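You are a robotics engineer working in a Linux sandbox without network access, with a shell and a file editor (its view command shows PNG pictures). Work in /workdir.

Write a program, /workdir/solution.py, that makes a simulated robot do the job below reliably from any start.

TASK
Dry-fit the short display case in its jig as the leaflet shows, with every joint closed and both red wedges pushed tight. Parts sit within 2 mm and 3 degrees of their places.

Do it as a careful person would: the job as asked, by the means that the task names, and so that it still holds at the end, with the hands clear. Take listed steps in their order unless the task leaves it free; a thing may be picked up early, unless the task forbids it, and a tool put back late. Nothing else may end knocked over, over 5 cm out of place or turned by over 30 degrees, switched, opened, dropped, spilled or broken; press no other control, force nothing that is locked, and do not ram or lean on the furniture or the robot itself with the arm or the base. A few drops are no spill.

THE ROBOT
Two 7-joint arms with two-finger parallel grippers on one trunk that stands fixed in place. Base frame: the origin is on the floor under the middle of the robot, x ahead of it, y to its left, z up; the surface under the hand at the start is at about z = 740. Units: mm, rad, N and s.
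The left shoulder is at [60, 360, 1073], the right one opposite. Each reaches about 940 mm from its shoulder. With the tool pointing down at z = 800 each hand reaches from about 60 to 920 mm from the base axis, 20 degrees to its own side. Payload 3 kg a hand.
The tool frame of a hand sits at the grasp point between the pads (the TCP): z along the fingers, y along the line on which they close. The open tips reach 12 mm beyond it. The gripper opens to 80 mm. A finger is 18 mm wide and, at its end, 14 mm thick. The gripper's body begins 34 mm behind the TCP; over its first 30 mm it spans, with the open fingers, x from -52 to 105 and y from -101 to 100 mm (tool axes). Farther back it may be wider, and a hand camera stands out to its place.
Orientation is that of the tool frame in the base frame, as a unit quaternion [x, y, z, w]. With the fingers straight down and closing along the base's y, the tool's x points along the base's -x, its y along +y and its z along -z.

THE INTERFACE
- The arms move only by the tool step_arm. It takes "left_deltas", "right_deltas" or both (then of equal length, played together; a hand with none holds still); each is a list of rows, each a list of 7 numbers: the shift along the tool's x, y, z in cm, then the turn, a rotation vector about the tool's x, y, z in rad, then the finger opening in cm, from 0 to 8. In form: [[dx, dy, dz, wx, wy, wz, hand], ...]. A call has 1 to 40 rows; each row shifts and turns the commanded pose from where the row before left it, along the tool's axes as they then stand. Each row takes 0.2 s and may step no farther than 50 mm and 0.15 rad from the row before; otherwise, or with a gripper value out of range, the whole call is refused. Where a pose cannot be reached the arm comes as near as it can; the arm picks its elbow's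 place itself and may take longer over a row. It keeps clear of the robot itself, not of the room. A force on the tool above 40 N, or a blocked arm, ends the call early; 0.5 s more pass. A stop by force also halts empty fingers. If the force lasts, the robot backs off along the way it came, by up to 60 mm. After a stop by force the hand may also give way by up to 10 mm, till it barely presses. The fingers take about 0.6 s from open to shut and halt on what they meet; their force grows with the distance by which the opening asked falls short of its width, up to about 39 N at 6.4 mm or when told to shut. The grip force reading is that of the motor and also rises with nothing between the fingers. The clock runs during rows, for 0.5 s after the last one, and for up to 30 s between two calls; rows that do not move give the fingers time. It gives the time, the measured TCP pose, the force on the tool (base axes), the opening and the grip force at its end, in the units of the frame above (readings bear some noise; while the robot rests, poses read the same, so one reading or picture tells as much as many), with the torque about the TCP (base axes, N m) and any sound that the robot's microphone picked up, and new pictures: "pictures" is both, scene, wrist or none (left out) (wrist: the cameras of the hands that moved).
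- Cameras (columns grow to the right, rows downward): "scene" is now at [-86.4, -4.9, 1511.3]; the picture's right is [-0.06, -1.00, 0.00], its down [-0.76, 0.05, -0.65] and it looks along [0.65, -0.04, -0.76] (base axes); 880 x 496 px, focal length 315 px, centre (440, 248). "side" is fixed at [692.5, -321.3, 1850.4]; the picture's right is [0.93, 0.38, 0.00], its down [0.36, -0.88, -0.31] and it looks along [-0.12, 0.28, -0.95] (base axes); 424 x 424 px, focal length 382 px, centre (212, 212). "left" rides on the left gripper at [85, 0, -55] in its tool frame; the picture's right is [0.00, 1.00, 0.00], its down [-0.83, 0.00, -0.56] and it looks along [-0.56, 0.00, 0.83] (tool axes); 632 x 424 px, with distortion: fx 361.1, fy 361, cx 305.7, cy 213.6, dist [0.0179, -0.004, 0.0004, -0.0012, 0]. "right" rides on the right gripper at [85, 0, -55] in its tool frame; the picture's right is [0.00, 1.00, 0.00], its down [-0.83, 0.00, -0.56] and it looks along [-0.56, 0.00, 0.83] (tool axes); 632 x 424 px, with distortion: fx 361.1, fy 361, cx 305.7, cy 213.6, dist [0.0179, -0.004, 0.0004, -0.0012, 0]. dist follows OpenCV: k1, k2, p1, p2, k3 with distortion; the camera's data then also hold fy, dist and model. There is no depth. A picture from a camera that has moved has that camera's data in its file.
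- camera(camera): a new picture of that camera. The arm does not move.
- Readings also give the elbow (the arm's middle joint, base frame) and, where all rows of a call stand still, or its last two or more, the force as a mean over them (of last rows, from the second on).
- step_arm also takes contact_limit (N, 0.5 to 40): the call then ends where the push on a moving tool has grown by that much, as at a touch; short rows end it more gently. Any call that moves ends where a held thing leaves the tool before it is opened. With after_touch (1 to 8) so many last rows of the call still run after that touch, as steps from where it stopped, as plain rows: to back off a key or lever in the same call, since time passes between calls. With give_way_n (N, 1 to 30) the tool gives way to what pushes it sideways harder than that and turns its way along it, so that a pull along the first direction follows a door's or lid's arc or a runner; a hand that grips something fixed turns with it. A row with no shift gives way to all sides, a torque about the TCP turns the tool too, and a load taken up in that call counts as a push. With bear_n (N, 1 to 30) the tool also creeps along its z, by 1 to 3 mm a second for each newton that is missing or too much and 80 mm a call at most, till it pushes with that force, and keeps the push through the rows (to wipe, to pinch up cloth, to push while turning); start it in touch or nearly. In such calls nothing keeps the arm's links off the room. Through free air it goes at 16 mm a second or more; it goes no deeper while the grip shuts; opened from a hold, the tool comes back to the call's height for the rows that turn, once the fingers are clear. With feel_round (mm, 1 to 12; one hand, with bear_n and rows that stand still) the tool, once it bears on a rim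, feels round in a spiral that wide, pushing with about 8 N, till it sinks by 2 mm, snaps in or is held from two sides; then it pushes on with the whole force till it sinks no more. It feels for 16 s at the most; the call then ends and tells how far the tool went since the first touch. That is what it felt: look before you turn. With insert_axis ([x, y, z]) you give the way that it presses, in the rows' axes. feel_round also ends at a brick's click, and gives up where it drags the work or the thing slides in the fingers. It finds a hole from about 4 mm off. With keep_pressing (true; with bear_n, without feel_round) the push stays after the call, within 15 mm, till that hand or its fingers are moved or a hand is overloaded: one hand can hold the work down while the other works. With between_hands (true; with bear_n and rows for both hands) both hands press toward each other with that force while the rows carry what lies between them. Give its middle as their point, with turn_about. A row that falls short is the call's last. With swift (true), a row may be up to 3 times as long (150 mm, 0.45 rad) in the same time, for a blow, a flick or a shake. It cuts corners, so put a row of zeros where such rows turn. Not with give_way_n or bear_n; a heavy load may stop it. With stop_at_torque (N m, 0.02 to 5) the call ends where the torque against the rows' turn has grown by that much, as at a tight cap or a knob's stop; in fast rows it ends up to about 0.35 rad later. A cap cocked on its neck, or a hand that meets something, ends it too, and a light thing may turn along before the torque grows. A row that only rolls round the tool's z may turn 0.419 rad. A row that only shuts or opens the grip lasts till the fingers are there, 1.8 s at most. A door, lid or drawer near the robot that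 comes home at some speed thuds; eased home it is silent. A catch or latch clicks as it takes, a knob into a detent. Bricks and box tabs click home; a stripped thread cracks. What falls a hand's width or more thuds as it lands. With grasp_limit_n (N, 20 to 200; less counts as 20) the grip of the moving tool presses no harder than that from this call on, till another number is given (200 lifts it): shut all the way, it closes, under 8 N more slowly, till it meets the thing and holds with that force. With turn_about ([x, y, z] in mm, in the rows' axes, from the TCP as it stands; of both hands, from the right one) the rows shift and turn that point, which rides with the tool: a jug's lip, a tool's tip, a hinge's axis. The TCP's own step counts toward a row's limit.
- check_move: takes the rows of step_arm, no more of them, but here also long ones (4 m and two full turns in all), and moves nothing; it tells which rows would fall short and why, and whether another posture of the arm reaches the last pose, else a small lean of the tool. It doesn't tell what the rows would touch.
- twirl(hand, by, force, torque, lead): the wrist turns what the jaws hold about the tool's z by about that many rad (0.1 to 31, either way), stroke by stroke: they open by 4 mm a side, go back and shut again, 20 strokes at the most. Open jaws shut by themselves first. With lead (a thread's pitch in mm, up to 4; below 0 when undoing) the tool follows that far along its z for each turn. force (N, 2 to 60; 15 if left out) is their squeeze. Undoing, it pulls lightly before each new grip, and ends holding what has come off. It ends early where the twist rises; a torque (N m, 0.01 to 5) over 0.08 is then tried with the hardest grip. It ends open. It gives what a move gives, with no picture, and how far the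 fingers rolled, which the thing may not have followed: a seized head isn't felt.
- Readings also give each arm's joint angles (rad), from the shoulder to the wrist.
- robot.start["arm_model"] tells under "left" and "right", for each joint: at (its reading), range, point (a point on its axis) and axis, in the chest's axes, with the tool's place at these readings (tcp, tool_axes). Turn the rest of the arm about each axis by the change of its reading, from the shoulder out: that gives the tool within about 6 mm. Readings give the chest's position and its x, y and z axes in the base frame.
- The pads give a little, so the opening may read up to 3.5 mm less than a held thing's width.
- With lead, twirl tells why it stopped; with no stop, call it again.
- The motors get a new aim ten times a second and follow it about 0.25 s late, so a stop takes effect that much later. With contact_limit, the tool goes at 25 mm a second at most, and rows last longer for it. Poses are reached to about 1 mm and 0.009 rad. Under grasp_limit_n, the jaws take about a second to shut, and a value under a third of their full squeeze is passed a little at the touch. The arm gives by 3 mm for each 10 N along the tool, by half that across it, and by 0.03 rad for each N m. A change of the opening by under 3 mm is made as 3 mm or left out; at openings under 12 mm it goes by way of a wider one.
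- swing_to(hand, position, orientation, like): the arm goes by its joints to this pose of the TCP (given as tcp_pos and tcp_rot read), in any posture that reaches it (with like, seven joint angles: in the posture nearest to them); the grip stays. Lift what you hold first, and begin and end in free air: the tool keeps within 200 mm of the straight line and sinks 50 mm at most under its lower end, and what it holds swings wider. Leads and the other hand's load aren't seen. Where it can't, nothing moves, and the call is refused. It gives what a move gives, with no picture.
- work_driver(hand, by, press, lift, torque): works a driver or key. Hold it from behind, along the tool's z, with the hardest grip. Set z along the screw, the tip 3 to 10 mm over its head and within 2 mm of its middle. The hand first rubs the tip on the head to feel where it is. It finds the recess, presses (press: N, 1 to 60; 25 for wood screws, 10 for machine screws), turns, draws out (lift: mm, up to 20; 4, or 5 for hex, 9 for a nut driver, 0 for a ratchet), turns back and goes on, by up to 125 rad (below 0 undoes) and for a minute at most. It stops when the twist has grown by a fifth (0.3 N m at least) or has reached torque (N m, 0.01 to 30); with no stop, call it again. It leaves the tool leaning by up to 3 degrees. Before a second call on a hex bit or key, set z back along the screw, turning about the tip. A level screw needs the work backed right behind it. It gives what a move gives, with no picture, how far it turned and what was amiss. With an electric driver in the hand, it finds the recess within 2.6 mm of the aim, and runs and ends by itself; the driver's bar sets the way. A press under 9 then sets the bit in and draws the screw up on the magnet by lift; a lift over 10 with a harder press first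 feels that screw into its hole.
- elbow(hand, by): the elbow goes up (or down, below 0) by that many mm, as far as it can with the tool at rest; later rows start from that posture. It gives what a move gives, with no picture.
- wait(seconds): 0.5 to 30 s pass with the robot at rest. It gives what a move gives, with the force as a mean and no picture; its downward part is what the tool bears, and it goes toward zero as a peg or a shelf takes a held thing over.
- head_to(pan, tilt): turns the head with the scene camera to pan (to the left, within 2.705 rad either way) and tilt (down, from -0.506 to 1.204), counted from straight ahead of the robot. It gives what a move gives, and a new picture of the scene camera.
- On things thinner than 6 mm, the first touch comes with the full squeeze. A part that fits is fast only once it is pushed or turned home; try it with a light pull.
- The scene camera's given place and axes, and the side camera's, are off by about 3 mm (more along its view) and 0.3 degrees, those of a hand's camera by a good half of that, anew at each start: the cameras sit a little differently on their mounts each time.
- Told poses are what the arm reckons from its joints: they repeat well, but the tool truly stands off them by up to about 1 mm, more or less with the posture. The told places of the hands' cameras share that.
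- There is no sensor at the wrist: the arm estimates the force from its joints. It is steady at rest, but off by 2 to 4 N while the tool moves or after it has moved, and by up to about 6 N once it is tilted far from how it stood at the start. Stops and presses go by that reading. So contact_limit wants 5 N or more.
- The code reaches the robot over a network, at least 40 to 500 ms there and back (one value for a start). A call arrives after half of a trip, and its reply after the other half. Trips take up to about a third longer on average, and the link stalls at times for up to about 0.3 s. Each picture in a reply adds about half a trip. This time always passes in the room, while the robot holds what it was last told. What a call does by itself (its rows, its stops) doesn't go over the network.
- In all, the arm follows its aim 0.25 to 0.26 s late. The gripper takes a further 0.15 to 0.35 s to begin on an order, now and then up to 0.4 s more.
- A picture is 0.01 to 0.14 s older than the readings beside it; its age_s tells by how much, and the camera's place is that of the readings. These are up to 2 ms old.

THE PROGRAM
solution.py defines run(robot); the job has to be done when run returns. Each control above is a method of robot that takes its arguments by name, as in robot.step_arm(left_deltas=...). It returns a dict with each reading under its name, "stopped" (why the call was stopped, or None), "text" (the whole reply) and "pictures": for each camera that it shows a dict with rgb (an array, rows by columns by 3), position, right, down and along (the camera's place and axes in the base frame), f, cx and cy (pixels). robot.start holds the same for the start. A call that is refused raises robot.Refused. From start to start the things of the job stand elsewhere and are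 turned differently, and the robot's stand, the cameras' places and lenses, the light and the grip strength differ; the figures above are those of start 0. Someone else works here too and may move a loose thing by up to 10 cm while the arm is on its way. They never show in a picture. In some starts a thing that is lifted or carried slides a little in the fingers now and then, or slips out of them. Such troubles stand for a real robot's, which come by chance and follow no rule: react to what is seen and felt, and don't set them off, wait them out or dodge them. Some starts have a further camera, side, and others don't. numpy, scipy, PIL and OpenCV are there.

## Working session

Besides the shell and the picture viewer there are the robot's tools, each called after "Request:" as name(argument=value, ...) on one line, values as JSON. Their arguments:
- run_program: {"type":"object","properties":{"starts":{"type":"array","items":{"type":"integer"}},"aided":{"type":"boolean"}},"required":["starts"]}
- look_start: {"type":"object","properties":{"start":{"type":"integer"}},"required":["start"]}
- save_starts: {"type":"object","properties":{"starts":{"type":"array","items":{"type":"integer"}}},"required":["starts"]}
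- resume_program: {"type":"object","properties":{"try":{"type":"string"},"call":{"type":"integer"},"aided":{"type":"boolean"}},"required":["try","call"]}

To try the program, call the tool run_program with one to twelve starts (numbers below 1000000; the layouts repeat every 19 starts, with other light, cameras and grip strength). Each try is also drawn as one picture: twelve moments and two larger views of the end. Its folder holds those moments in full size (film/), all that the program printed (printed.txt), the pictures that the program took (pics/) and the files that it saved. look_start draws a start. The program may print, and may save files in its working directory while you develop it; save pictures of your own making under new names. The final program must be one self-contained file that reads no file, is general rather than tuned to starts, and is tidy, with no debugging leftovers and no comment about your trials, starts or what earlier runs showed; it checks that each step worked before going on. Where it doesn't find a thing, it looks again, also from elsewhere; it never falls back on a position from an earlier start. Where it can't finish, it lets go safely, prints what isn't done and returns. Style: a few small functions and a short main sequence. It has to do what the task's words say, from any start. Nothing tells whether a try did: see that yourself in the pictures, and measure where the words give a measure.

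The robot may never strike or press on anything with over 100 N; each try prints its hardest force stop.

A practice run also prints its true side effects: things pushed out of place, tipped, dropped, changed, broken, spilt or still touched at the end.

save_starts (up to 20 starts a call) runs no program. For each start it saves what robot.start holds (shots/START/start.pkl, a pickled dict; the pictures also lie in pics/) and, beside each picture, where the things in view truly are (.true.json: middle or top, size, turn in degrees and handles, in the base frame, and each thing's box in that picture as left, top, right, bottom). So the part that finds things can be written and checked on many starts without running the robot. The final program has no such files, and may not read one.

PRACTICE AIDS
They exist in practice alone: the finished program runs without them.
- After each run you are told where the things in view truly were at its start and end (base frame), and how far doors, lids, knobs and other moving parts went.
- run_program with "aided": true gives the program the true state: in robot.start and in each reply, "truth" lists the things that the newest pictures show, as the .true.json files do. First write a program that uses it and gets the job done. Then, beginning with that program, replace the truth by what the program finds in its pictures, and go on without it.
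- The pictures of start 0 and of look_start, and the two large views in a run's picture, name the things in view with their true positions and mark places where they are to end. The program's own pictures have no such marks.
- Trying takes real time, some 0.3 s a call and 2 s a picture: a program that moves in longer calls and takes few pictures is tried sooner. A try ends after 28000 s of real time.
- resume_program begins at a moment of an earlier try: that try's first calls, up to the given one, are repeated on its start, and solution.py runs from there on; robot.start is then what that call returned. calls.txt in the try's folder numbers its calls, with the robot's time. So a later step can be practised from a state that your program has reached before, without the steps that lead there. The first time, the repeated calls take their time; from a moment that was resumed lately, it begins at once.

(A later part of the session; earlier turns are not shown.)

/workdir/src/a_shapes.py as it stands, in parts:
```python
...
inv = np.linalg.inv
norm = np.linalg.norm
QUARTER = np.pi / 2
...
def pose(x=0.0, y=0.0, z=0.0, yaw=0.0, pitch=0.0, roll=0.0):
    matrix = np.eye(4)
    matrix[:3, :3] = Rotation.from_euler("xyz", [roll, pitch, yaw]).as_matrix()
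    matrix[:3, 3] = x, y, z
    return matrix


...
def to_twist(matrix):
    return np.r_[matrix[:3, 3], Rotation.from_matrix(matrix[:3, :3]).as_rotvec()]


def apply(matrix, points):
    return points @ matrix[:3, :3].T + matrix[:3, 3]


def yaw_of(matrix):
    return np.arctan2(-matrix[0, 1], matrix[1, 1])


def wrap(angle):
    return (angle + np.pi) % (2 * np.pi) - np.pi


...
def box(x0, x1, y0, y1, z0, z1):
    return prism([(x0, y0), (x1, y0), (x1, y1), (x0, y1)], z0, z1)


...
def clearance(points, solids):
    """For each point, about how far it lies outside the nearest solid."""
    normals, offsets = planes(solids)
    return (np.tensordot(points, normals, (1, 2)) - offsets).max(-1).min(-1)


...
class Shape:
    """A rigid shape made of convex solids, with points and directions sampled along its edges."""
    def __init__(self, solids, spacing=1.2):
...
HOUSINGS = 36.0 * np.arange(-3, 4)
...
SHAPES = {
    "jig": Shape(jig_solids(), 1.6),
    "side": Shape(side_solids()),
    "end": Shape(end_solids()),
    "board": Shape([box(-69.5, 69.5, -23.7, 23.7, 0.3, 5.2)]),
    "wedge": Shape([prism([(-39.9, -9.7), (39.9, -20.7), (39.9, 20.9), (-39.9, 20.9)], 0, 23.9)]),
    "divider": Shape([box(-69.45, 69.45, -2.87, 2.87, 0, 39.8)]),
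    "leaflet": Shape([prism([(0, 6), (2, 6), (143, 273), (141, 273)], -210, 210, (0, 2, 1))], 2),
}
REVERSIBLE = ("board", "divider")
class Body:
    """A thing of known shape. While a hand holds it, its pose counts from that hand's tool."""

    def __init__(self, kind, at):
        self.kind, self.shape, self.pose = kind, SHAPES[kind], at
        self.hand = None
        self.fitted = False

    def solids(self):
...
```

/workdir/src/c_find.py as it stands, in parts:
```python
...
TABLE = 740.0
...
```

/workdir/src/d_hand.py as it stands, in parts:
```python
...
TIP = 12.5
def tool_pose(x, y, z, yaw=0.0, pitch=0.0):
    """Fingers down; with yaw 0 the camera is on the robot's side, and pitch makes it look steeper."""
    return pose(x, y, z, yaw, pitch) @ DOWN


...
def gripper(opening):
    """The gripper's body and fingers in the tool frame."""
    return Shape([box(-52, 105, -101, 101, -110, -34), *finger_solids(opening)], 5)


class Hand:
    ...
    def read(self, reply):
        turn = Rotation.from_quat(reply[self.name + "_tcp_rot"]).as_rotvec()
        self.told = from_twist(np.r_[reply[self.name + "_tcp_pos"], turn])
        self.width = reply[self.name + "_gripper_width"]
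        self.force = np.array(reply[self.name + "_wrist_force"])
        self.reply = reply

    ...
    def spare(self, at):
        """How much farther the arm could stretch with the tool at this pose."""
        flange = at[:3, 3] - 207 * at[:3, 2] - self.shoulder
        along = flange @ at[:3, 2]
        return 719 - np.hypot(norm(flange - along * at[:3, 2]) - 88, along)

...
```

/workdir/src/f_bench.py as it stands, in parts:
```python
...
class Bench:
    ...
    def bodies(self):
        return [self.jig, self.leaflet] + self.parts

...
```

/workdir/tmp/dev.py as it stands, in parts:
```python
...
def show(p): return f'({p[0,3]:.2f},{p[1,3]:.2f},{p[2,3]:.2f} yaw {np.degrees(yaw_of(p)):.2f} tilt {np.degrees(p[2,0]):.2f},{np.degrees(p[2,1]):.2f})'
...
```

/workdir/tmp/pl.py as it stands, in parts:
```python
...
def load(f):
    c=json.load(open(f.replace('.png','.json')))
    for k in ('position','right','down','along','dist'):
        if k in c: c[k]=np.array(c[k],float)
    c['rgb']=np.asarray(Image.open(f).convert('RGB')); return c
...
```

View /workdir/tmp/a.png

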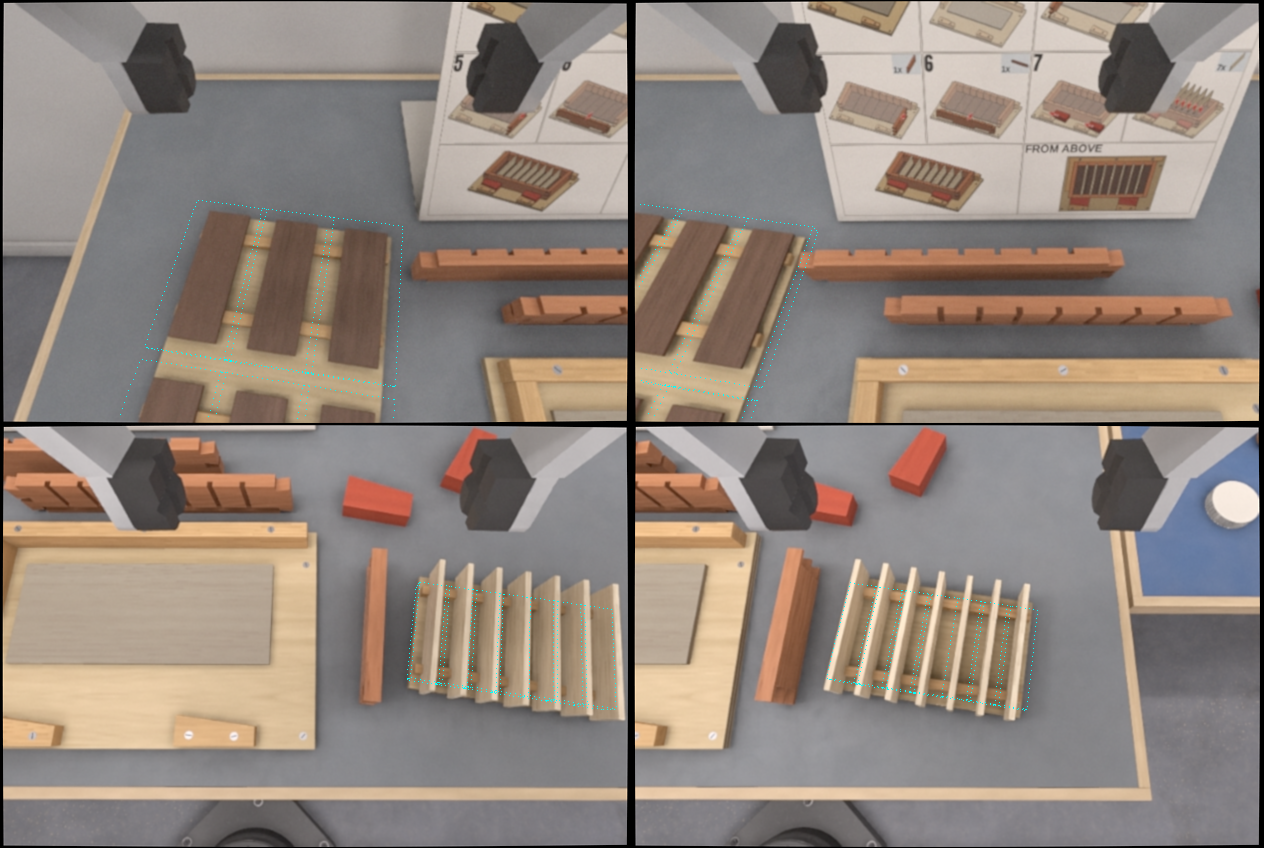

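```bash
cd /workdir; python - <<'E'
p='src/a_shapes.py'; s=open(p).read()
s=s.replace('''    "leaflet": Shape(''','''    "board rack": Shape([box(-76, 76, -34, 34, -15.5, -1.5)], 3),
    "divider rack": Shape([box(-64, 64, -17, 17, -9, 10)], 3),
    "leaflet": Shape(''')
open(p,'w').write(s)
E
cat > src/e_plan.py <<'E'

# ---------------------------------------------------------------- choosing a grasp

# Width across the pads; the pads' line in the part's frame; and the choices of height, of place along
# the part, of pitch in the pads and of tipping the part as they close.
Grip = namedtuple("Grip", "width line heights offsets pitches tips")
LEANS = np.radians([0, -10, 10, -20, 20])
TIPS = np.radians([0, -6, 6, -12, 12, -17, 17, -22, 22])
GRIPS = {
    "side": Grip(16, pose(), (43, 50), (0, -36, 36, -72, 72), LEANS, TIPS),
    "end": Grip(16, pose(), (43, 50), (0, -30, 30), LEANS, TIPS),
    "board": Grip(47.6, pose(), (14,), (-60, 60), (0,), (0,)),
    "wedge": Grip(38, pose(y=2.8, yaw=-0.07), (23, 29), (0, -18, 18), np.r_[LEANS, -0.55, 0.55], TIPS),
    "divider": Grip(5.8, pose(), (34,), (0, -20, 20, -40, 40), LEANS, (0,)),
}

# The tool's pose in a part's frame as it is held and as it is picked, and the openings before and after.
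Way = namedtuple("Way", "hold pick opening release cost")
Grasp = namedtuple("Grasp", "hand part way goals cost")


@lru_cache(None)
def holds(kind):
    """The ways to hold a part between the pads."""
    grip, ways = GRIPS[kind], []
    for height, offset, pitch, tip, turn in product(*grip[2:], (0, np.pi)):
        hold = grip.line @ tool_pose(offset, 0, height, turn, pitch)
        pick = grip.line @ pose(z=abs(tip) * grip.width / 2, roll=tip) @ inv(grip.line) @ hold
        opening = round(grip.width + 10 + 2 * abs(tip) * height)
        cost = height - grip.heights[0] + 0.4 * abs(offset) + 100 * abs(pitch) + 120 * abs(tip)
        for flip in (0, np.pi) if kind in REVERSIBLE else (0,):
            ways.append(Way(pose(yaw=flip) @ hold, pick, opening, round(grip.width + 8), cost))
    return ways


@lru_cache(None)
def touches(kind, offset=0):
    """The ways to press the fingertips on a flat part; spread along its length they turn it best."""
    ways = []
    for turn, pitch in product(np.radians(range(0, 360, 30)), (0, -0.25, 0.25, -0.5, 0.5)):
        height = SHAPES[kind].high[2] + TIP * np.cos(pitch) + 8 * abs(np.sin(pitch))
        touch = GRIPS[kind].line @ tool_pose(offset, 0, height, turn, pitch)
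        opening = 12 + round(12 * np.sin(turn) ** 2)
        ways.append(Way(touch, touch, opening, opening, 30 * abs(np.cos(turn)) + 100 * abs(pitch)))
    return ways


def gap(shape, at, bodies):
    """The least distance between a shape at this pose and the bodies."""
    points, least = apply(at, shape.points), 50.0
    low, high = points.min(0) - least, points.max(0) + least
    for body in bodies:
        solids = body.solids()
        if (solids.min((0, 1)) < high).all() and (solids.max((0, 1)) > low).all():
            least = min(least, clearance(points, solids).min(),
                        clearance(apply(inv(at) @ body.pose, body.shape.points[::5]), shape.solids).min())
    return least


def strain(hand, at, spare):
    """A cost for working near the arm's limits, and an endless one beyond them."""
    left, roll = hand.spare(at) - spare, np.degrees(abs(hand.roll(at)))
    return np.inf if left < 0 or roll > 155 else max(30 - left, 0) + max(roll - 100, 0) / 3


def can_pick(part, way, others):
    """Whether the gripper has room round a part."""
    shape, at = gripper(way.opening), part.pose @ way.pick
    return (clearance(apply(inv(way.hold), part.shape.points), shape.solids[:1]).min() > 2
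            and apply(at, shape.points)[:, 2].min() > TABLE + 1.5 and gap(shape, at, others) > 2)


def plan(hands, parts, ways, goals, bodies, dearest=np.inf):
    """The cheapest grasp that brings one of the parts through these poses, if there is any."""
    options = []
    for hand, part, way in product(hands, parts, [way for way in ways if way.cost < dearest]):
        cost = way.cost + strain(hand, part.pose @ way.pick, 6)
        if cost < dearest:
            cost += max(strain(hand, goal @ way.hold, 14) for goal in goals)
            cost += 3 * abs(yaw_of(goals[-1] @ way.hold)) + 0.01 * norm((part.pose - goals[0])[:2, 3])
        if cost < dearest:
            options.append(Grasp(hand, part, way, goals, cost))
    for grasp in sorted(options, key=lambda grasp: grasp.cost):
        others = [body for body in bodies if body is not grasp.part]
        if can_pick(grasp.part, grasp.way, others) and all(
                gap(gripper(grasp.way.release), goal @ grasp.way.hold, others) > 0.5 for goal in goals):
            return grasp
    return None


def between(start, goal, count):
    """Evenly spaced poses on the level way from one pose to another."""
    turn = wrap(yaw_of(goal) - yaw_of(start))
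    return [pose(*start[:3, 3] + share * (goal - start)[:3, 3], yaw_of(start) + share * turn)
            for share in np.arange(1, count + 1) / count]


def spots(part, others, area):
    """Free places for a part within an area of the table, those that need the least change first."""
    changes = product((0, 20, 45, 80, 130, 190, 260, 340), np.radians(range(0, 360, 30)), (0, -0.5, 0.5, -1.2, 1.2, -1.8, 1.8))
    for reach, way, turn in sorted(changes, key=lambda change: change[0] + 60 * abs(change[2])):
        at = pose(*part.pose[:2, 3] + [reach * np.cos(way), reach * np.sin(way)], TABLE, yaw_of(part.pose) + turn)
        corners = apply(at, box(*np.c_[part.shape.low, part.shape.high].ravel()))[:4, :2]
        if (reach or not way) and all(cv2.pointPolygonTest(area, tuple(corner), False) > 0 for corner in corners):
            if gap(part.shape, at, others) > 8:
                yield at


def rearrangement(hands, wanted, goals, bodies, later, area):
    """How to put one loose part elsewhere, so that one of the wanted parts can then be fetched with ease.

    The bodies named in later will stand in the way by then.
    """
    def fetchable(parts, dearest, without=None):
        return plan(hands, parts, holds(parts[0].kind), goals, [body for body in bodies + later if body is not without], dearest)

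    blockers = [body for body in bodies if body.kind in ("side", "end", "wedge") and not body.fitted and body not in wanted
                and any(gap(body.shape, body.pose, [part]) < 50 for part in wanted) and fetchable(wanted, EASY, body)]
    for part in blockers + wanted:
        others, was = [body for body in bodies if body is not part], part.pose
        lifts = [way for way in holds(part.kind)
                 if min(strain(hand, was @ way.pick, 6) for hand in hands) < np.inf and can_pick(part, way, others)]
        for spot in spots(part, others + later, area) if lifts or part.kind == "wedge" else ():
            part.pose = spot
            eased = fetchable([part] if part in wanted else wanted, EASY)
            part.pose = was
            if eased:
                track = between(was, spot, 6)
                grasp = plan(hands, [part], lifts, [spot], bodies, EASY if part.kind == "wedge" else np.inf)
                if not grasp and part.kind == "wedge" and all(gap(part.shape, at, others) > 2 for at in track):
                    grasp = plan(hands, [part], touches("wedge"), track, bodies)
                if grasp:
                    return grasp
    return None
E
sed -i 's/^# The tool.s pose in a part.s frame as it is held/EASY = 50\n\n&/' src/e_plan.py
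cat > tmp/t4.py <<'E'
exec(open('/workdir/tmp/dev.py').read())
class R: pass
Q=QUARTER
def d(g):
    h=inv(GRIPS[g.part.kind].line)@g.way.hold; tip=np.degrees(norm(to_twist(inv(g.way.hold)@g.way.pick)[3:])); tip=min(tip,180-tip)
    return f'{g.part.kind[0]}{g.hand.name[0].upper()}{g.cost:.0f}'+(f'(x{h[0,3]:.0f} z{h[2,3]:.0f} p{np.degrees(np.arcsin(np.hypot(h[0,2],h[1,2]))):.0f} t{tip:.0f})' if g.part.kind!='board' and (abs(h[0,3])>1 or abs(h[2,2])<.999 or tip>1) else '')
for s in map(int,sys.argv[1:]):
    r=R(); r.start=pickle.load(open(f'/workdir/shots/{s}/start.pkl','rb')); hands=[Hand(r,'left'),Hand(r,'right')]
    W=[Body(k,p) for k,p in pickle.load(open(f'tmp/world{s}.pkl','rb'))]; J=W[0].pose
    W+=[Body(b.kind+' rack',b.pose) for b in W if b.kind in REVERSIBLE]
    area=cv2.convexHull(np.float32(np.vstack([b.solids().reshape(-1,3)[:,:2] for b in W if b.kind!='leaflet'])))
    steps=[('side',[pose(69.5,-3,0,-Q)]),('end',[pose(-27,150.5)])]+[('board',[pose(-34 if k==0 else -23,120-48*k-1.5,6)]) for k in range(6)]+[('end',[pose(-27,-153.8,0,2*Q)]),('side',[pose(-97,0,0,Q)]),('wedge',[pose(-136,12,0,-Q)]),('wedge',[pose(-136,-172,0,-Q)])]+[('divider',[pose(0,y,11.5)]) for y in HOUSINGS[::-1]]
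    out=[]; t=time.time(); nw=0
    def do(g):
        out.append('MOVE['+d(g)+(' drag' if len(g.goals)>1 else '')+' by %.0f,%.0f,%.0f]'%(*(g.goals[-1]-g.part.pose)[:2,3],np.degrees(wrap(yaw_of(g.goals[-1])-yaw_of(g.part.pose))))); g.part.pose=g.goals[-1]
    later=[Body('side',J@pose(72,0,0,-Q)),Body('end',J@pose(0,152)),Body('end',J@pose(0,-152))]
    S=[b for b in W if b.kind=='side']; near=[J@steps[9][1][0]]; far=[J@steps[0][1][0]]
    def cost(g): return g.cost if g else 1000
    def order():
        return min([(cost(plan(hands,[a],holds('side'),far,W,70))+cost(plan(hands,[b],holds('side'),near,[o for o in W if o is not a]+later,70)),k,a,b) for k,(a,b) in enumerate((S,S[::-1]))])
    c,_,first,second=order()
    if not plan(hands,[second],holds('side'),near,[o for o in W if o is not first]+later,70):
        g=rearrangement(hands,S,near,W,later,area)
        if g: do(g); second=g.part; first=[o for o in S if o is not second][0]
        else: out.append('NO RESERVE')
    for k,(kind,goals) in enumerate(steps):
        goals=[J@g for g in goals]; parts=[b for b in W if b.kind==kind and not b.fitted] if k else [first]
        g=plan(hands,parts,holds(kind),goals,W,70)
        if g is None:
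            m=rearrangement(hands,parts,goals,W,[],area)
            if m: do(m)
            g=plan(hands,parts,holds(kind),goals,W)
        if g is None: out.append(f'{kind} NONE'); p=parts[0]
        else: p=g.part; out.append(d(g))
        p.pose=goals[-1]; p.fitted=True
        if kind=='board': p.pose=J@pose(1,(inv(J)@p.pose)[1,3]+1.5,6)
        if kind=='end': p.pose=J@pose(27)@inv(J)@p.pose
        if k==9: p.pose=J@pose(-72,0,0,Q)
        if kind=='wedge': p.pose=J@pose(-100.9,(115,-85)[nw],0,-Q); nw+=1
    print(s,' '.join(out),round(time.time()-t),flush=True)
E
(OMP_NUM_THREADS=1 python tmp/t4.py 1 2 3 5 6 7 > tmp/o1.txt 2>&1 &  OMP_NUM_THREADS=1 python tmp/t4.py 9 12 14 15 16 17 > tmp/o2.txt 2>&1; wait); cat tmp/o1.txt tmp/o2.txt | sed 's/ d[LR][0-9] / /g; s/ d[LR][0-9] / /g; s/ bL[23].//g'
```

```text
1 sL6 eL1 eL1 sR21 wR52(x-18 z23 p0 t12) MOVE[wR7 by 260,0,0] wR24 dR4 divider NONE 16
2 MOVE[eL1 by 0,0,0] sL18(x0 z43 p0 t6) eL1 eR1 sL68(x0 z50 p0 t12) wR11 wR107(x-0 z29 p10 t22) dR21(x-40 z34 p0 t0) dR4 dR36(x40 z34 p10 t0) 12
3 sL52(x36 z43 p0 t6) eL4 eL4 sL7 wR15 MOVE[wR2 by 10,17,0] wR26 dR4 3
5 sL5 eL1 eR3 sL15 wR16 MOVE[wR25(x-0 z38 p14 t0) drag by -10,17,29] wR37(x-0 z23 p0 t6) dR4 3
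6 MOVE[sL6 by 22,39,-29] sL26(x0 z50 p0 t6) eL4 eL17 sL18 wR19 wR46(x18 z29 p0 t6) dR4 5
7 MOVE[sL5 by 0,80,0] sL89(x-72 z43 p0 t17) eL1 eR13 sL39(x-36 z43 p0 t0) wR10 wR21 dL3 17
9 sR32(x0 z43 p0 t6) eL4 eL50(x0 z43 p0 t17) sR41(x0 z43 p0 t6) wR8 wR8 dR4 1
12 sL26(x0 z43 p0 t6) eL1 eR29(x0 z43 p0 t12) sL12 wR8 wR30(x-18 z23 p0 t0) dL11(x20 z34 p0 t0) dL19(x-40 z34 p0 t0) dR12(x-20 z34 p0 t0) dR3 2
14 sL5 eL2 eR4 sL40(x-36 z43 p0 t0) wR29(x-0 z23 p0 t6) wR33(x-0 z23 p0 t6) dR4 dR20(x-40 z34 p0 t0) 1
15 sL7 eL1 eL1 sR34(x0 z43 p0 t6) wR10 wR9 dR4 1
16 sL6 eL1 eL1 sL33(x0 z43 p0 t12) wR9 wL12 dL4 2
17 MOVE[sL58(x-72 z43 p0 t6) by 0,45,0] side NONE eR12 eL4 sL39(x0 z43 p0 t6) wR9 wR19(x18 z23 p0 t0) dR4 5
```

```bash
cd /workdir; python - <<'E'
p='src/e_plan.py'; s=open(p).read()
s=s.replace("EASY = 50\n","EASY, DEAR, HOPELESS = 45, 70, 1000\n")
s=s.replace('''        if cost < dearest:
            cost += max(strain''','''        if cost < dearest and goals:
            cost += max(strain''').replace("bodies, dearest=np.inf):","bodies, dearest=HOPELESS):")
a=s.index('def rearrangement(')
s=s[:a]+'''def price(grasp):
    return grasp.cost if grasp else HOPELESS


def removal(hands, part, suits, bodies, area):
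    """A grasp that lifts or drags a part to the nearest free place that suits."""
    others = [body for body in bodies if body is not part]
    standing = [body for body in others if not body.foreseen]
    lifts = [way for way in holds(part.kind)
             if min(strain(hand, part.pose @ way.pick, 6) for hand in hands) < np.inf and can_pick(part, way, standing)]
    dearest = price(plan(hands, [part], lifts, [], standing)) + 25
    for spot in spots(part, others, area) if lifts or part.kind == "wedge" else ():
        if suits(Body(part.kind, spot), others):
            track = between(part.pose, spot, 6)
            grasps = [plan(hands, [part], lifts, [spot], standing, dearest)]
            if part.kind == "wedge" and all(gap(part.shape, at, standing) > 2 for at in track):
                grasps.append(plan(hands, [part], touches("wedge"), track, standing))
            if any(grasps):
                return min(grasps, key=price)
    return None


def rearrangement(hands, wanted, goals, bodies, area):
    """The easiest move of a loose part that helps to fetch one of the wanted parts: of itself or of one in its way."""
    ways, standing = holds(wanted[0].kind), [body for body in bodies if not body.foreseen]

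    def handy(moved, others):
        return plan(hands, [moved], ways, goals, [body for body in others if not body.foreseen], EASY)

    def aside(moved, others):
        return (gap(moved.shape, moved.pose, wanted, 110) >= 110
                and plan(hands, [moved], holds(moved.kind), [], others, EASY))

    lift = price(plan(hands, wanted, ways, [], standing))
    moves = [removal(hands, part, handy, bodies, area) for part in wanted if part.kind not in REVERSIBLE]
    for part in standing if lift > EASY else ():
        if part.kind in ("side", "end", "wedge") and not part.fitted and gap(part.shape, part.pose, wanted, 110) < 110:
            if part not in wanted and price(plan(hands, wanted, ways, [], [body for body in standing if body is not part])) < lift - 15:
                moves.append(removal(hands, part, aside, bodies, area))
    return min(moves, key=price, default=None)
'''
s=s.replace('''def gap(shape, at, bodies):
    """The least distance between a shape at this pose and the bodies."""
    points, least = apply(at, shape.points), 50.0
''','''def gap(shape, at, bodies, least=10.0):
    """The distance between a shape at this pose and the bodies, where it is under the least one given."""
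    points = apply(at, shape.points)
''')
open(p,'w').write(s)
p='src/a_shapes.py'; s=open(p).read()
s=s.replace('''    def __init__(self, kind, at):
''','''    def __init__(self, kind, at, foreseen=False):
''').replace("        self.fitted = False\n","        self.fitted, self.foreseen = False, foreseen\n")
open(p,'w').write(s)
s=open('tmp/t4.py').read()
a=s.index("    later=["); b=s.index("    for k,(kind,goals)")
s=s[:a]+'''    later=[Body('side',J@pose(72,0,0,-Q),True),Body('end',J@pose(0,152),True),Body('end',J@pose(0,-152),True)]
    S=[b for b in W if b.kind=='side']; near=[J@steps[9][1][0]]; far=[J@steps[0][1][0]]
    def worth(a,b):
        rest=[o for o in W if o is not a and o.kind not in('end','board')]+later
        return price(plan(hands,[a],holds('side'),far,W,DEAR))+price(plan(hands,[b],holds('side'),near,rest,DEAR)) , price(plan(hands,[b],holds('side'),[],rest))
    c=[worth(*S),worth(*S[::-1])]
    first=S[np.argmin([x[0] if x[0]<HOPELESS else HOPELESS+x[1] for x in c])]
'''+s[b:]
a=s.index("        g=plan(hands,parts,holds(kind),goals,W,70)"); b=s.index("        if g is None: out.append")
s=s[:a]+'''        for _ in range(3):
            g=plan(hands,parts,holds(kind),goals,W)
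            if price(g)<DEAR: break
            m=rearrangement(hands,parts,goals,W+later,area)
            if price(m)>=price(g): break
            do(m)
'''+s[b:]
open('tmp/t4.py','w').write(s)
E
(OMP_NUM_THREADS=1 python tmp/t4.py 1 2 3 5 6 7 > tmp/o1.txt 2>&1 &  OMP_NUM_THREADS=1 python tmp/t4.py 9 12 14 15 16 17 > tmp/o2.txt 2>&1; wait); cat tmp/o1.txt tmp/o2.txt | sed 's/ d[LR][0-9] / /g; s/ d[LR][0-9] / /g; s/ bL[23].//g'; python - <<'E'
exec(open('/workdir/tmp/dev.py').read())
for k,p in pickle.load(open('tmp/world1.pkl','rb')):
    if k in('divider','wedge'): print(k,show(p))
E
```

```text
1 sL6 eL1 eL1 sR21 wR52(x-18 z23 p0 t12) MOVE[wR7 by 260,0,0] wR24 dR4 divider NONE 8
2 side NONE eL1 eR1 sL44(x-36 z43 p0 t0) wR11 wR107(x-0 z29 p10 t22) dR21(x-40 z34 p0 t0) dR4 dR36(x40 z34 p10 t0) 11
3 sL52(x36 z43 p0 t6) eL4 eL4 sL7 wR15 MOVE[wR2 by 10,17,0] wR26 dR4 5
5 sL5 eL1 eR3 sL15 wR16 MOVE[wR25(x-0 z38 p14 t0) drag by -10,17,29] wR37(x-0 z23 p0 t6) dR4 2
6 sL26(x0 z50 p0 t6) eL4 eL17 MOVE[sL6 by 22,39,-29] sL18 wR19 wR46(x18 z29 p0 t6) dR4 6
7 side NONE eL1 eR13 MOVE[sL5 by 0,80,0] sL39(x-36 z43 p0 t0) wR10 wR21 dL3 26
9 sR32(x0 z43 p0 t6) eL4 eL50(x0 z43 p0 t17) sR41(x0 z43 p0 t6) wR8 wR8 dR4 2
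12 sL26(x0 z43 p0 t6) eL1 eR29(x0 z43 p0 t12) sL12 wR8 wR30(x-18 z23 p0 t0) dL11(x20 z34 p0 t0) dL19(x-40 z34 p0 t0) dR12(x-20 z34 p0 t0) dR3 1
14 sL5 eL2 eR4 sL40(x-36 z43 p0 t0) wR29(x-0 z23 p0 t6) wR33(x-0 z23 p0 t6) dR4 dR20(x-40 z34 p0 t0) 1
15 sL7 eL1 eL1 sR34(x0 z43 p0 t6) wR10 wR9 dR4 1
16 sL6 eL1 eL1 sL33(x0 z43 p0 t12) wR9 wL12 dL4 1
17 side NONE eR12 eL4 sL66(x-72 z43 p0 t6) wR9 wR19(x18 z23 p0 t0) dR4 8
wedge (620.15,-306.56,739.81 yaw 99.44 tilt -0.02,-0.04)
wedge (390.42,-247.14,740.07 yaw 89.60 tilt -0.01,0.04)
divider (506.70,-392.18,748.90 yaw -0.58 tilt -0.01,-0.06)
divider (507.19,-362.26,749.01 yaw -0.54 tilt -0.01,-0.06)
divider (507.47,-332.22,749.02 yaw -0.58 tilt -0.01,-0.05)
divider (507.79,-302.17,749.06 yaw -0.57 tilt -0.01,-0.00)
divider (507.90,-272.02,748.84 yaw -0.61 tilt 0.02,0.08)
divider (508.09,-242.08,749.03 yaw -0.59 tilt 0.02,0.06)
divider (508.45,-212.30,748.93 yaw -0.59 tilt 0.01,-0.04)
```

```bash
cd /workdir && ls && ls src tmp && cat mk.sh && wc -l src/*.py && cat src/a_shapes.py
```

```text
lib0.py
mk.sh
pics
runs
shots
solution.py
src
start0
tmp
src:
a_shapes.py
b_vision.py
c_find.py
d_hand.py
e_plan.py
f_bench.py
g_steps.py
x_dev.py
x_survey.py
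x_test.py

tmp:
a.png
b.png
bundle.py
c.png
col.py
d.png
dev.py
e.png
fit.pkl
geo.py
meas.py
mont.py
o1.txt
o2.txt
ov0.png
ov1.png
pl.py
t1.py
t2.py
t3.py
t4.py
t5.py
t6.py
t7.py
w1.png
w12.png
w14.png
w15.png
w16.png
w17.png
w2.png
w3.png
w5.png
w6.png
w7.png
w9.png
world1.pkl
world12.pkl
world14.pkl
world15.pkl
world16.pkl
world17.pkl
world2.pkl
world3.pkl
world5.pkl
world6.pkl
world7.pkl
world9.pkl
#!/bin/bash
# dev build: mk.sh [state file] [last step]
cd /workdir
cat src/[a-g]_*.py src/x_dev.py > solution.py
if [ -n "$1" ] && [ "$1" != - ]; then echo "RESUME = '/workdir/$1'" >> solution.py; python -c "import pickle;print('call',pickle.load(open('$1','rb'))['calls'])"; else echo "RESUME = None" >> solution.py; fi
echo "LAST = ${2:-None}" >> solution.py
python -m pyflakes solution.py 2>/dev/null; python -c "import solution"
  176 src/a_shapes.py
  160 src/b_vision.py
  149 src/c_find.py
  120 src/d_hand.py
  150 src/e_plan.py
  241 src/f_bench.py
  128 src/g_steps.py
   63 src/x_dev.py
   13 src/x_survey.py
   34 src/x_test.py
 1234 total
"""Dry-fit the short display case in its jig, in the order of the leaflet.

Lengths are in mm, angles in rad, and poses are 4 x 4 matrices in the base frame. Every part has
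its length along its own x, is gripped across its y, and has its origin in the middle of its foot.
"""
from collections import namedtuple
from copy import copy
from functools import lru_cache
from itertools import product

import cv2
import numpy as np
from scipy.spatial.transform import Rotation

inv = np.linalg.inv
norm = np.linalg.norm
QUARTER = np.pi / 2


class Trouble(Exception):
    """A step did not work out."""


class Slipped(Trouble):
    """A part has left the hand."""


# ---------------------------------------------------------------- poses and solids

def pose(x=0.0, y=0.0, z=0.0, yaw=0.0, pitch=0.0, roll=0.0):
    matrix = np.eye(4)
    matrix[:3, :3] = Rotation.from_euler("xyz", [roll, pitch, yaw]).as_matrix()
    matrix[:3, 3] = x, y, z
    return matrix


def from_twist(twist):
    matrix = pose(*twist[:3])
    matrix[:3, :3] = Rotation.from_rotvec(twist[3:]).as_matrix()
    return matrix


def to_twist(matrix):
    return np.r_[matrix[:3, 3], Rotation.from_matrix(matrix[:3, :3]).as_rotvec()]


def apply(matrix, points):
    return points @ matrix[:3, :3].T + matrix[:3, 3]


def yaw_of(matrix):
    return np.arctan2(-matrix[0, 1], matrix[1, 1])


def wrap(angle):
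    return (angle + np.pi) % (2 * np.pi) - np.pi


FACES = np.array([(0, 3, 2, 1), (4, 5, 6, 7), (0, 1, 5, 4), (1, 2, 6, 5), (2, 3, 7, 6), (3, 0, 4, 7)])
EDGES = [(0, 1), (1, 2), (2, 3), (3, 0), (4, 5), (5, 6), (6, 7), (7, 4), (0, 4), (1, 5), (2, 6), (3, 7)]


def prism(outline, low, high, order=(0, 1, 2)):
    """The eight corners of a four-sided prism; order deals its coordinates out to x, y and z."""
    return np.array([[*corner, level] for level in (low, high) for corner in outline], float)[:, order]


def box(x0, x1, y0, y1, z0, z1):
    return prism([(x0, y0), (x1, y0), (x1, y1), (x0, y1)], z0, z1)


def planes(solids):
    """Outward normals and offsets of the faces of convex solids."""
    corners = solids[:, FACES]
    normals = np.cross(corners[:, :, 2] - corners[:, :, 0], corners[:, :, 3] - corners[:, :, 1])
    normals /= norm(normals, axis=-1, keepdims=True)
    middles = corners.mean(2)
    normals *= np.sign(((middles - solids.mean(1)[:, None]) * normals).sum(-1))[..., None]
    return normals, (normals * middles).sum(-1)


def clearance(points, solids):
    """For each point, about how far it lies outside the nearest solid."""
    normals, offsets = planes(solids)
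    return (np.tensordot(points, normals, (1, 2)) - offsets).max(-1).min(-1)


def hidden(points, eye, solids):
    """Which points the solids hide from the eye."""
    normals, offsets = planes(solids)
    start = (np.tensordot(points, normals, (1, 2)) - offsets + 0.15).astype(np.float32)
    end = (normals @ eye - offsets + 0.15).astype(np.float32)
    crossing = start / np.where(start == end, 1e-6, start - end)
    enters = np.where(start > 0, np.where(end > 0, 2, crossing), 0).max(-1)
    leaves = np.where((start <= 0) & (end > 0), crossing, 1).min(-1)
    return (enters < leaves).any(-1)


class Shape:
    """A rigid shape made of convex solids, with points and directions sampled along its edges."""

    def __init__(self, solids, spacing=1.2):
        self.solids = np.array(solids)
        self.low, self.high = self.solids.min((0, 1)), self.solids.max((0, 1))
        points, directions = [], []
        for solid in self.solids:
            for a, b in EDGES:
                span = solid[b] - solid[a]
                count = max(2, int(norm(span) / spacing))
                points += [solid[a] + span * (k + 0.5) / count for k in range(count)]
                directions += [span / norm(span)] * count
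        points, directions = np.array(points), np.array(directions)
        u = np.cross(directions, np.where(abs(directions[:, 2:]) > 0.7, [1, 0, 0], [0, 0, 1]))
        v = np.cross(directions, u)
        filled = sum(clearance(points + 0.15 * (a * u + b * v), self.solids) < 0
                     for a in (-1, 1) for b in (-1, 1))
        self.points, self.directions = points[filled % 2 == 1], directions[filled % 2 == 1]


# ---------------------------------------------------------------- the kit

HOUSINGS = 36.0 * np.arange(-3, 4)


def jig_solids():
    """Plate, far fence, left fence, pad and wedge blocks; the origin is under the case's middle."""
    blocks = [prism([(-141.8, y - 39.8), (-122.2, y - 39.8), (-111.3, y + 39.8), (-141.8, y + 39.8)], 0, 13.7)
              for y in (110, -90)]
    return [box(-144.8, 99.2, -189.9, 189.9, -12, 0), box(80.6, 98.3, -179.8, 179.8, 0, 27.6),
            box(-49.6, 80.6, 160.6, 178.5, 0, 27.6), box(-57.8, 57.8, -140.7, 140.7, 0, 6)] + blocks


def side_solids():
    """A side, with its groove and its housings toward -y."""
    walls = np.r_[-144, np.add.outer(HOUSINGS, [-3.1, 3.1]).ravel(), 144].reshape(-1, 2)
    tails = [(-144, -160, 7.2, 4.8, 24.0, 21.5), (-144, -160, 30.4, 27.9, 47.0, 44.5),
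             (144, 160, 7.2, 4.8, 47.0, 44.5)]
    return ([box(-144, 144, -1.6, 8, 0, 52), box(-144, 144, -8, 0, 0, 5.5)]
            + [box(a, b, -8, 0, 12, 52) for a, b in walls]
            + [prism([(root, a), (tip, b), (tip, c), (root, d)], -8, 8, (0, 2, 1))
               for root, tip, a, b, c, d in tails])


def end_solids():
    """An end piece, with its inner face, where the pins are widest, toward -y."""
    pins = [(0, 0, 4.5, 6.9), (22, 24.5, 27.5, 30), (45.1, 47.5, 52, 52)]
    return [box(-64, 64, -8, 8, 0, 52)] + [
        prism([(-8, a), (8, b), (8, c), (-8, d)], x0, x1, (2, 0, 1))
        for x0, x1 in ((-80, -64), (64, 80)) for a, b, c, d in pins]


SHAPES = {
    "jig": Shape(jig_solids(), 1.6),
    "side": Shape(side_solids()),
    "end": Shape(end_solids()),
    "board": Shape([box(-69.5, 69.5, -23.7, 23.7, 0.3, 5.2)]),
    "wedge": Shape([prism([(-39.9, -9.7), (39.9, -20.7), (39.9, 20.9), (-39.9, 20.9)], 0, 23.9)]),
    "divider": Shape([box(-69.45, 69.45, -2.87, 2.87, 0, 39.8)]),
    "board rack": Shape([box(-76, 76, -34, 34, -15.5, -1.5)], 3),
    "divider rack": Shape([box(-64, 64, -17, 17, -9, 10)], 3),
    "leaflet": Shape([prism([(0, 6), (2, 6), (143, 273), (141, 273)], -210, 210, (0, 2, 1))], 2),
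}
REVERSIBLE = ("board", "divider")


class Body:
    """A thing of known shape. While a hand holds it, its pose counts from that hand's tool."""

    def __init__(self, kind, at, foreseen=False):
        self.kind, self.shape, self.pose = kind, SHAPES[kind], at
        self.hand = None
        self.fitted, self.foreseen = False, foreseen

    def solids(self):
        return apply(self.pose, self.shape.solids)
```

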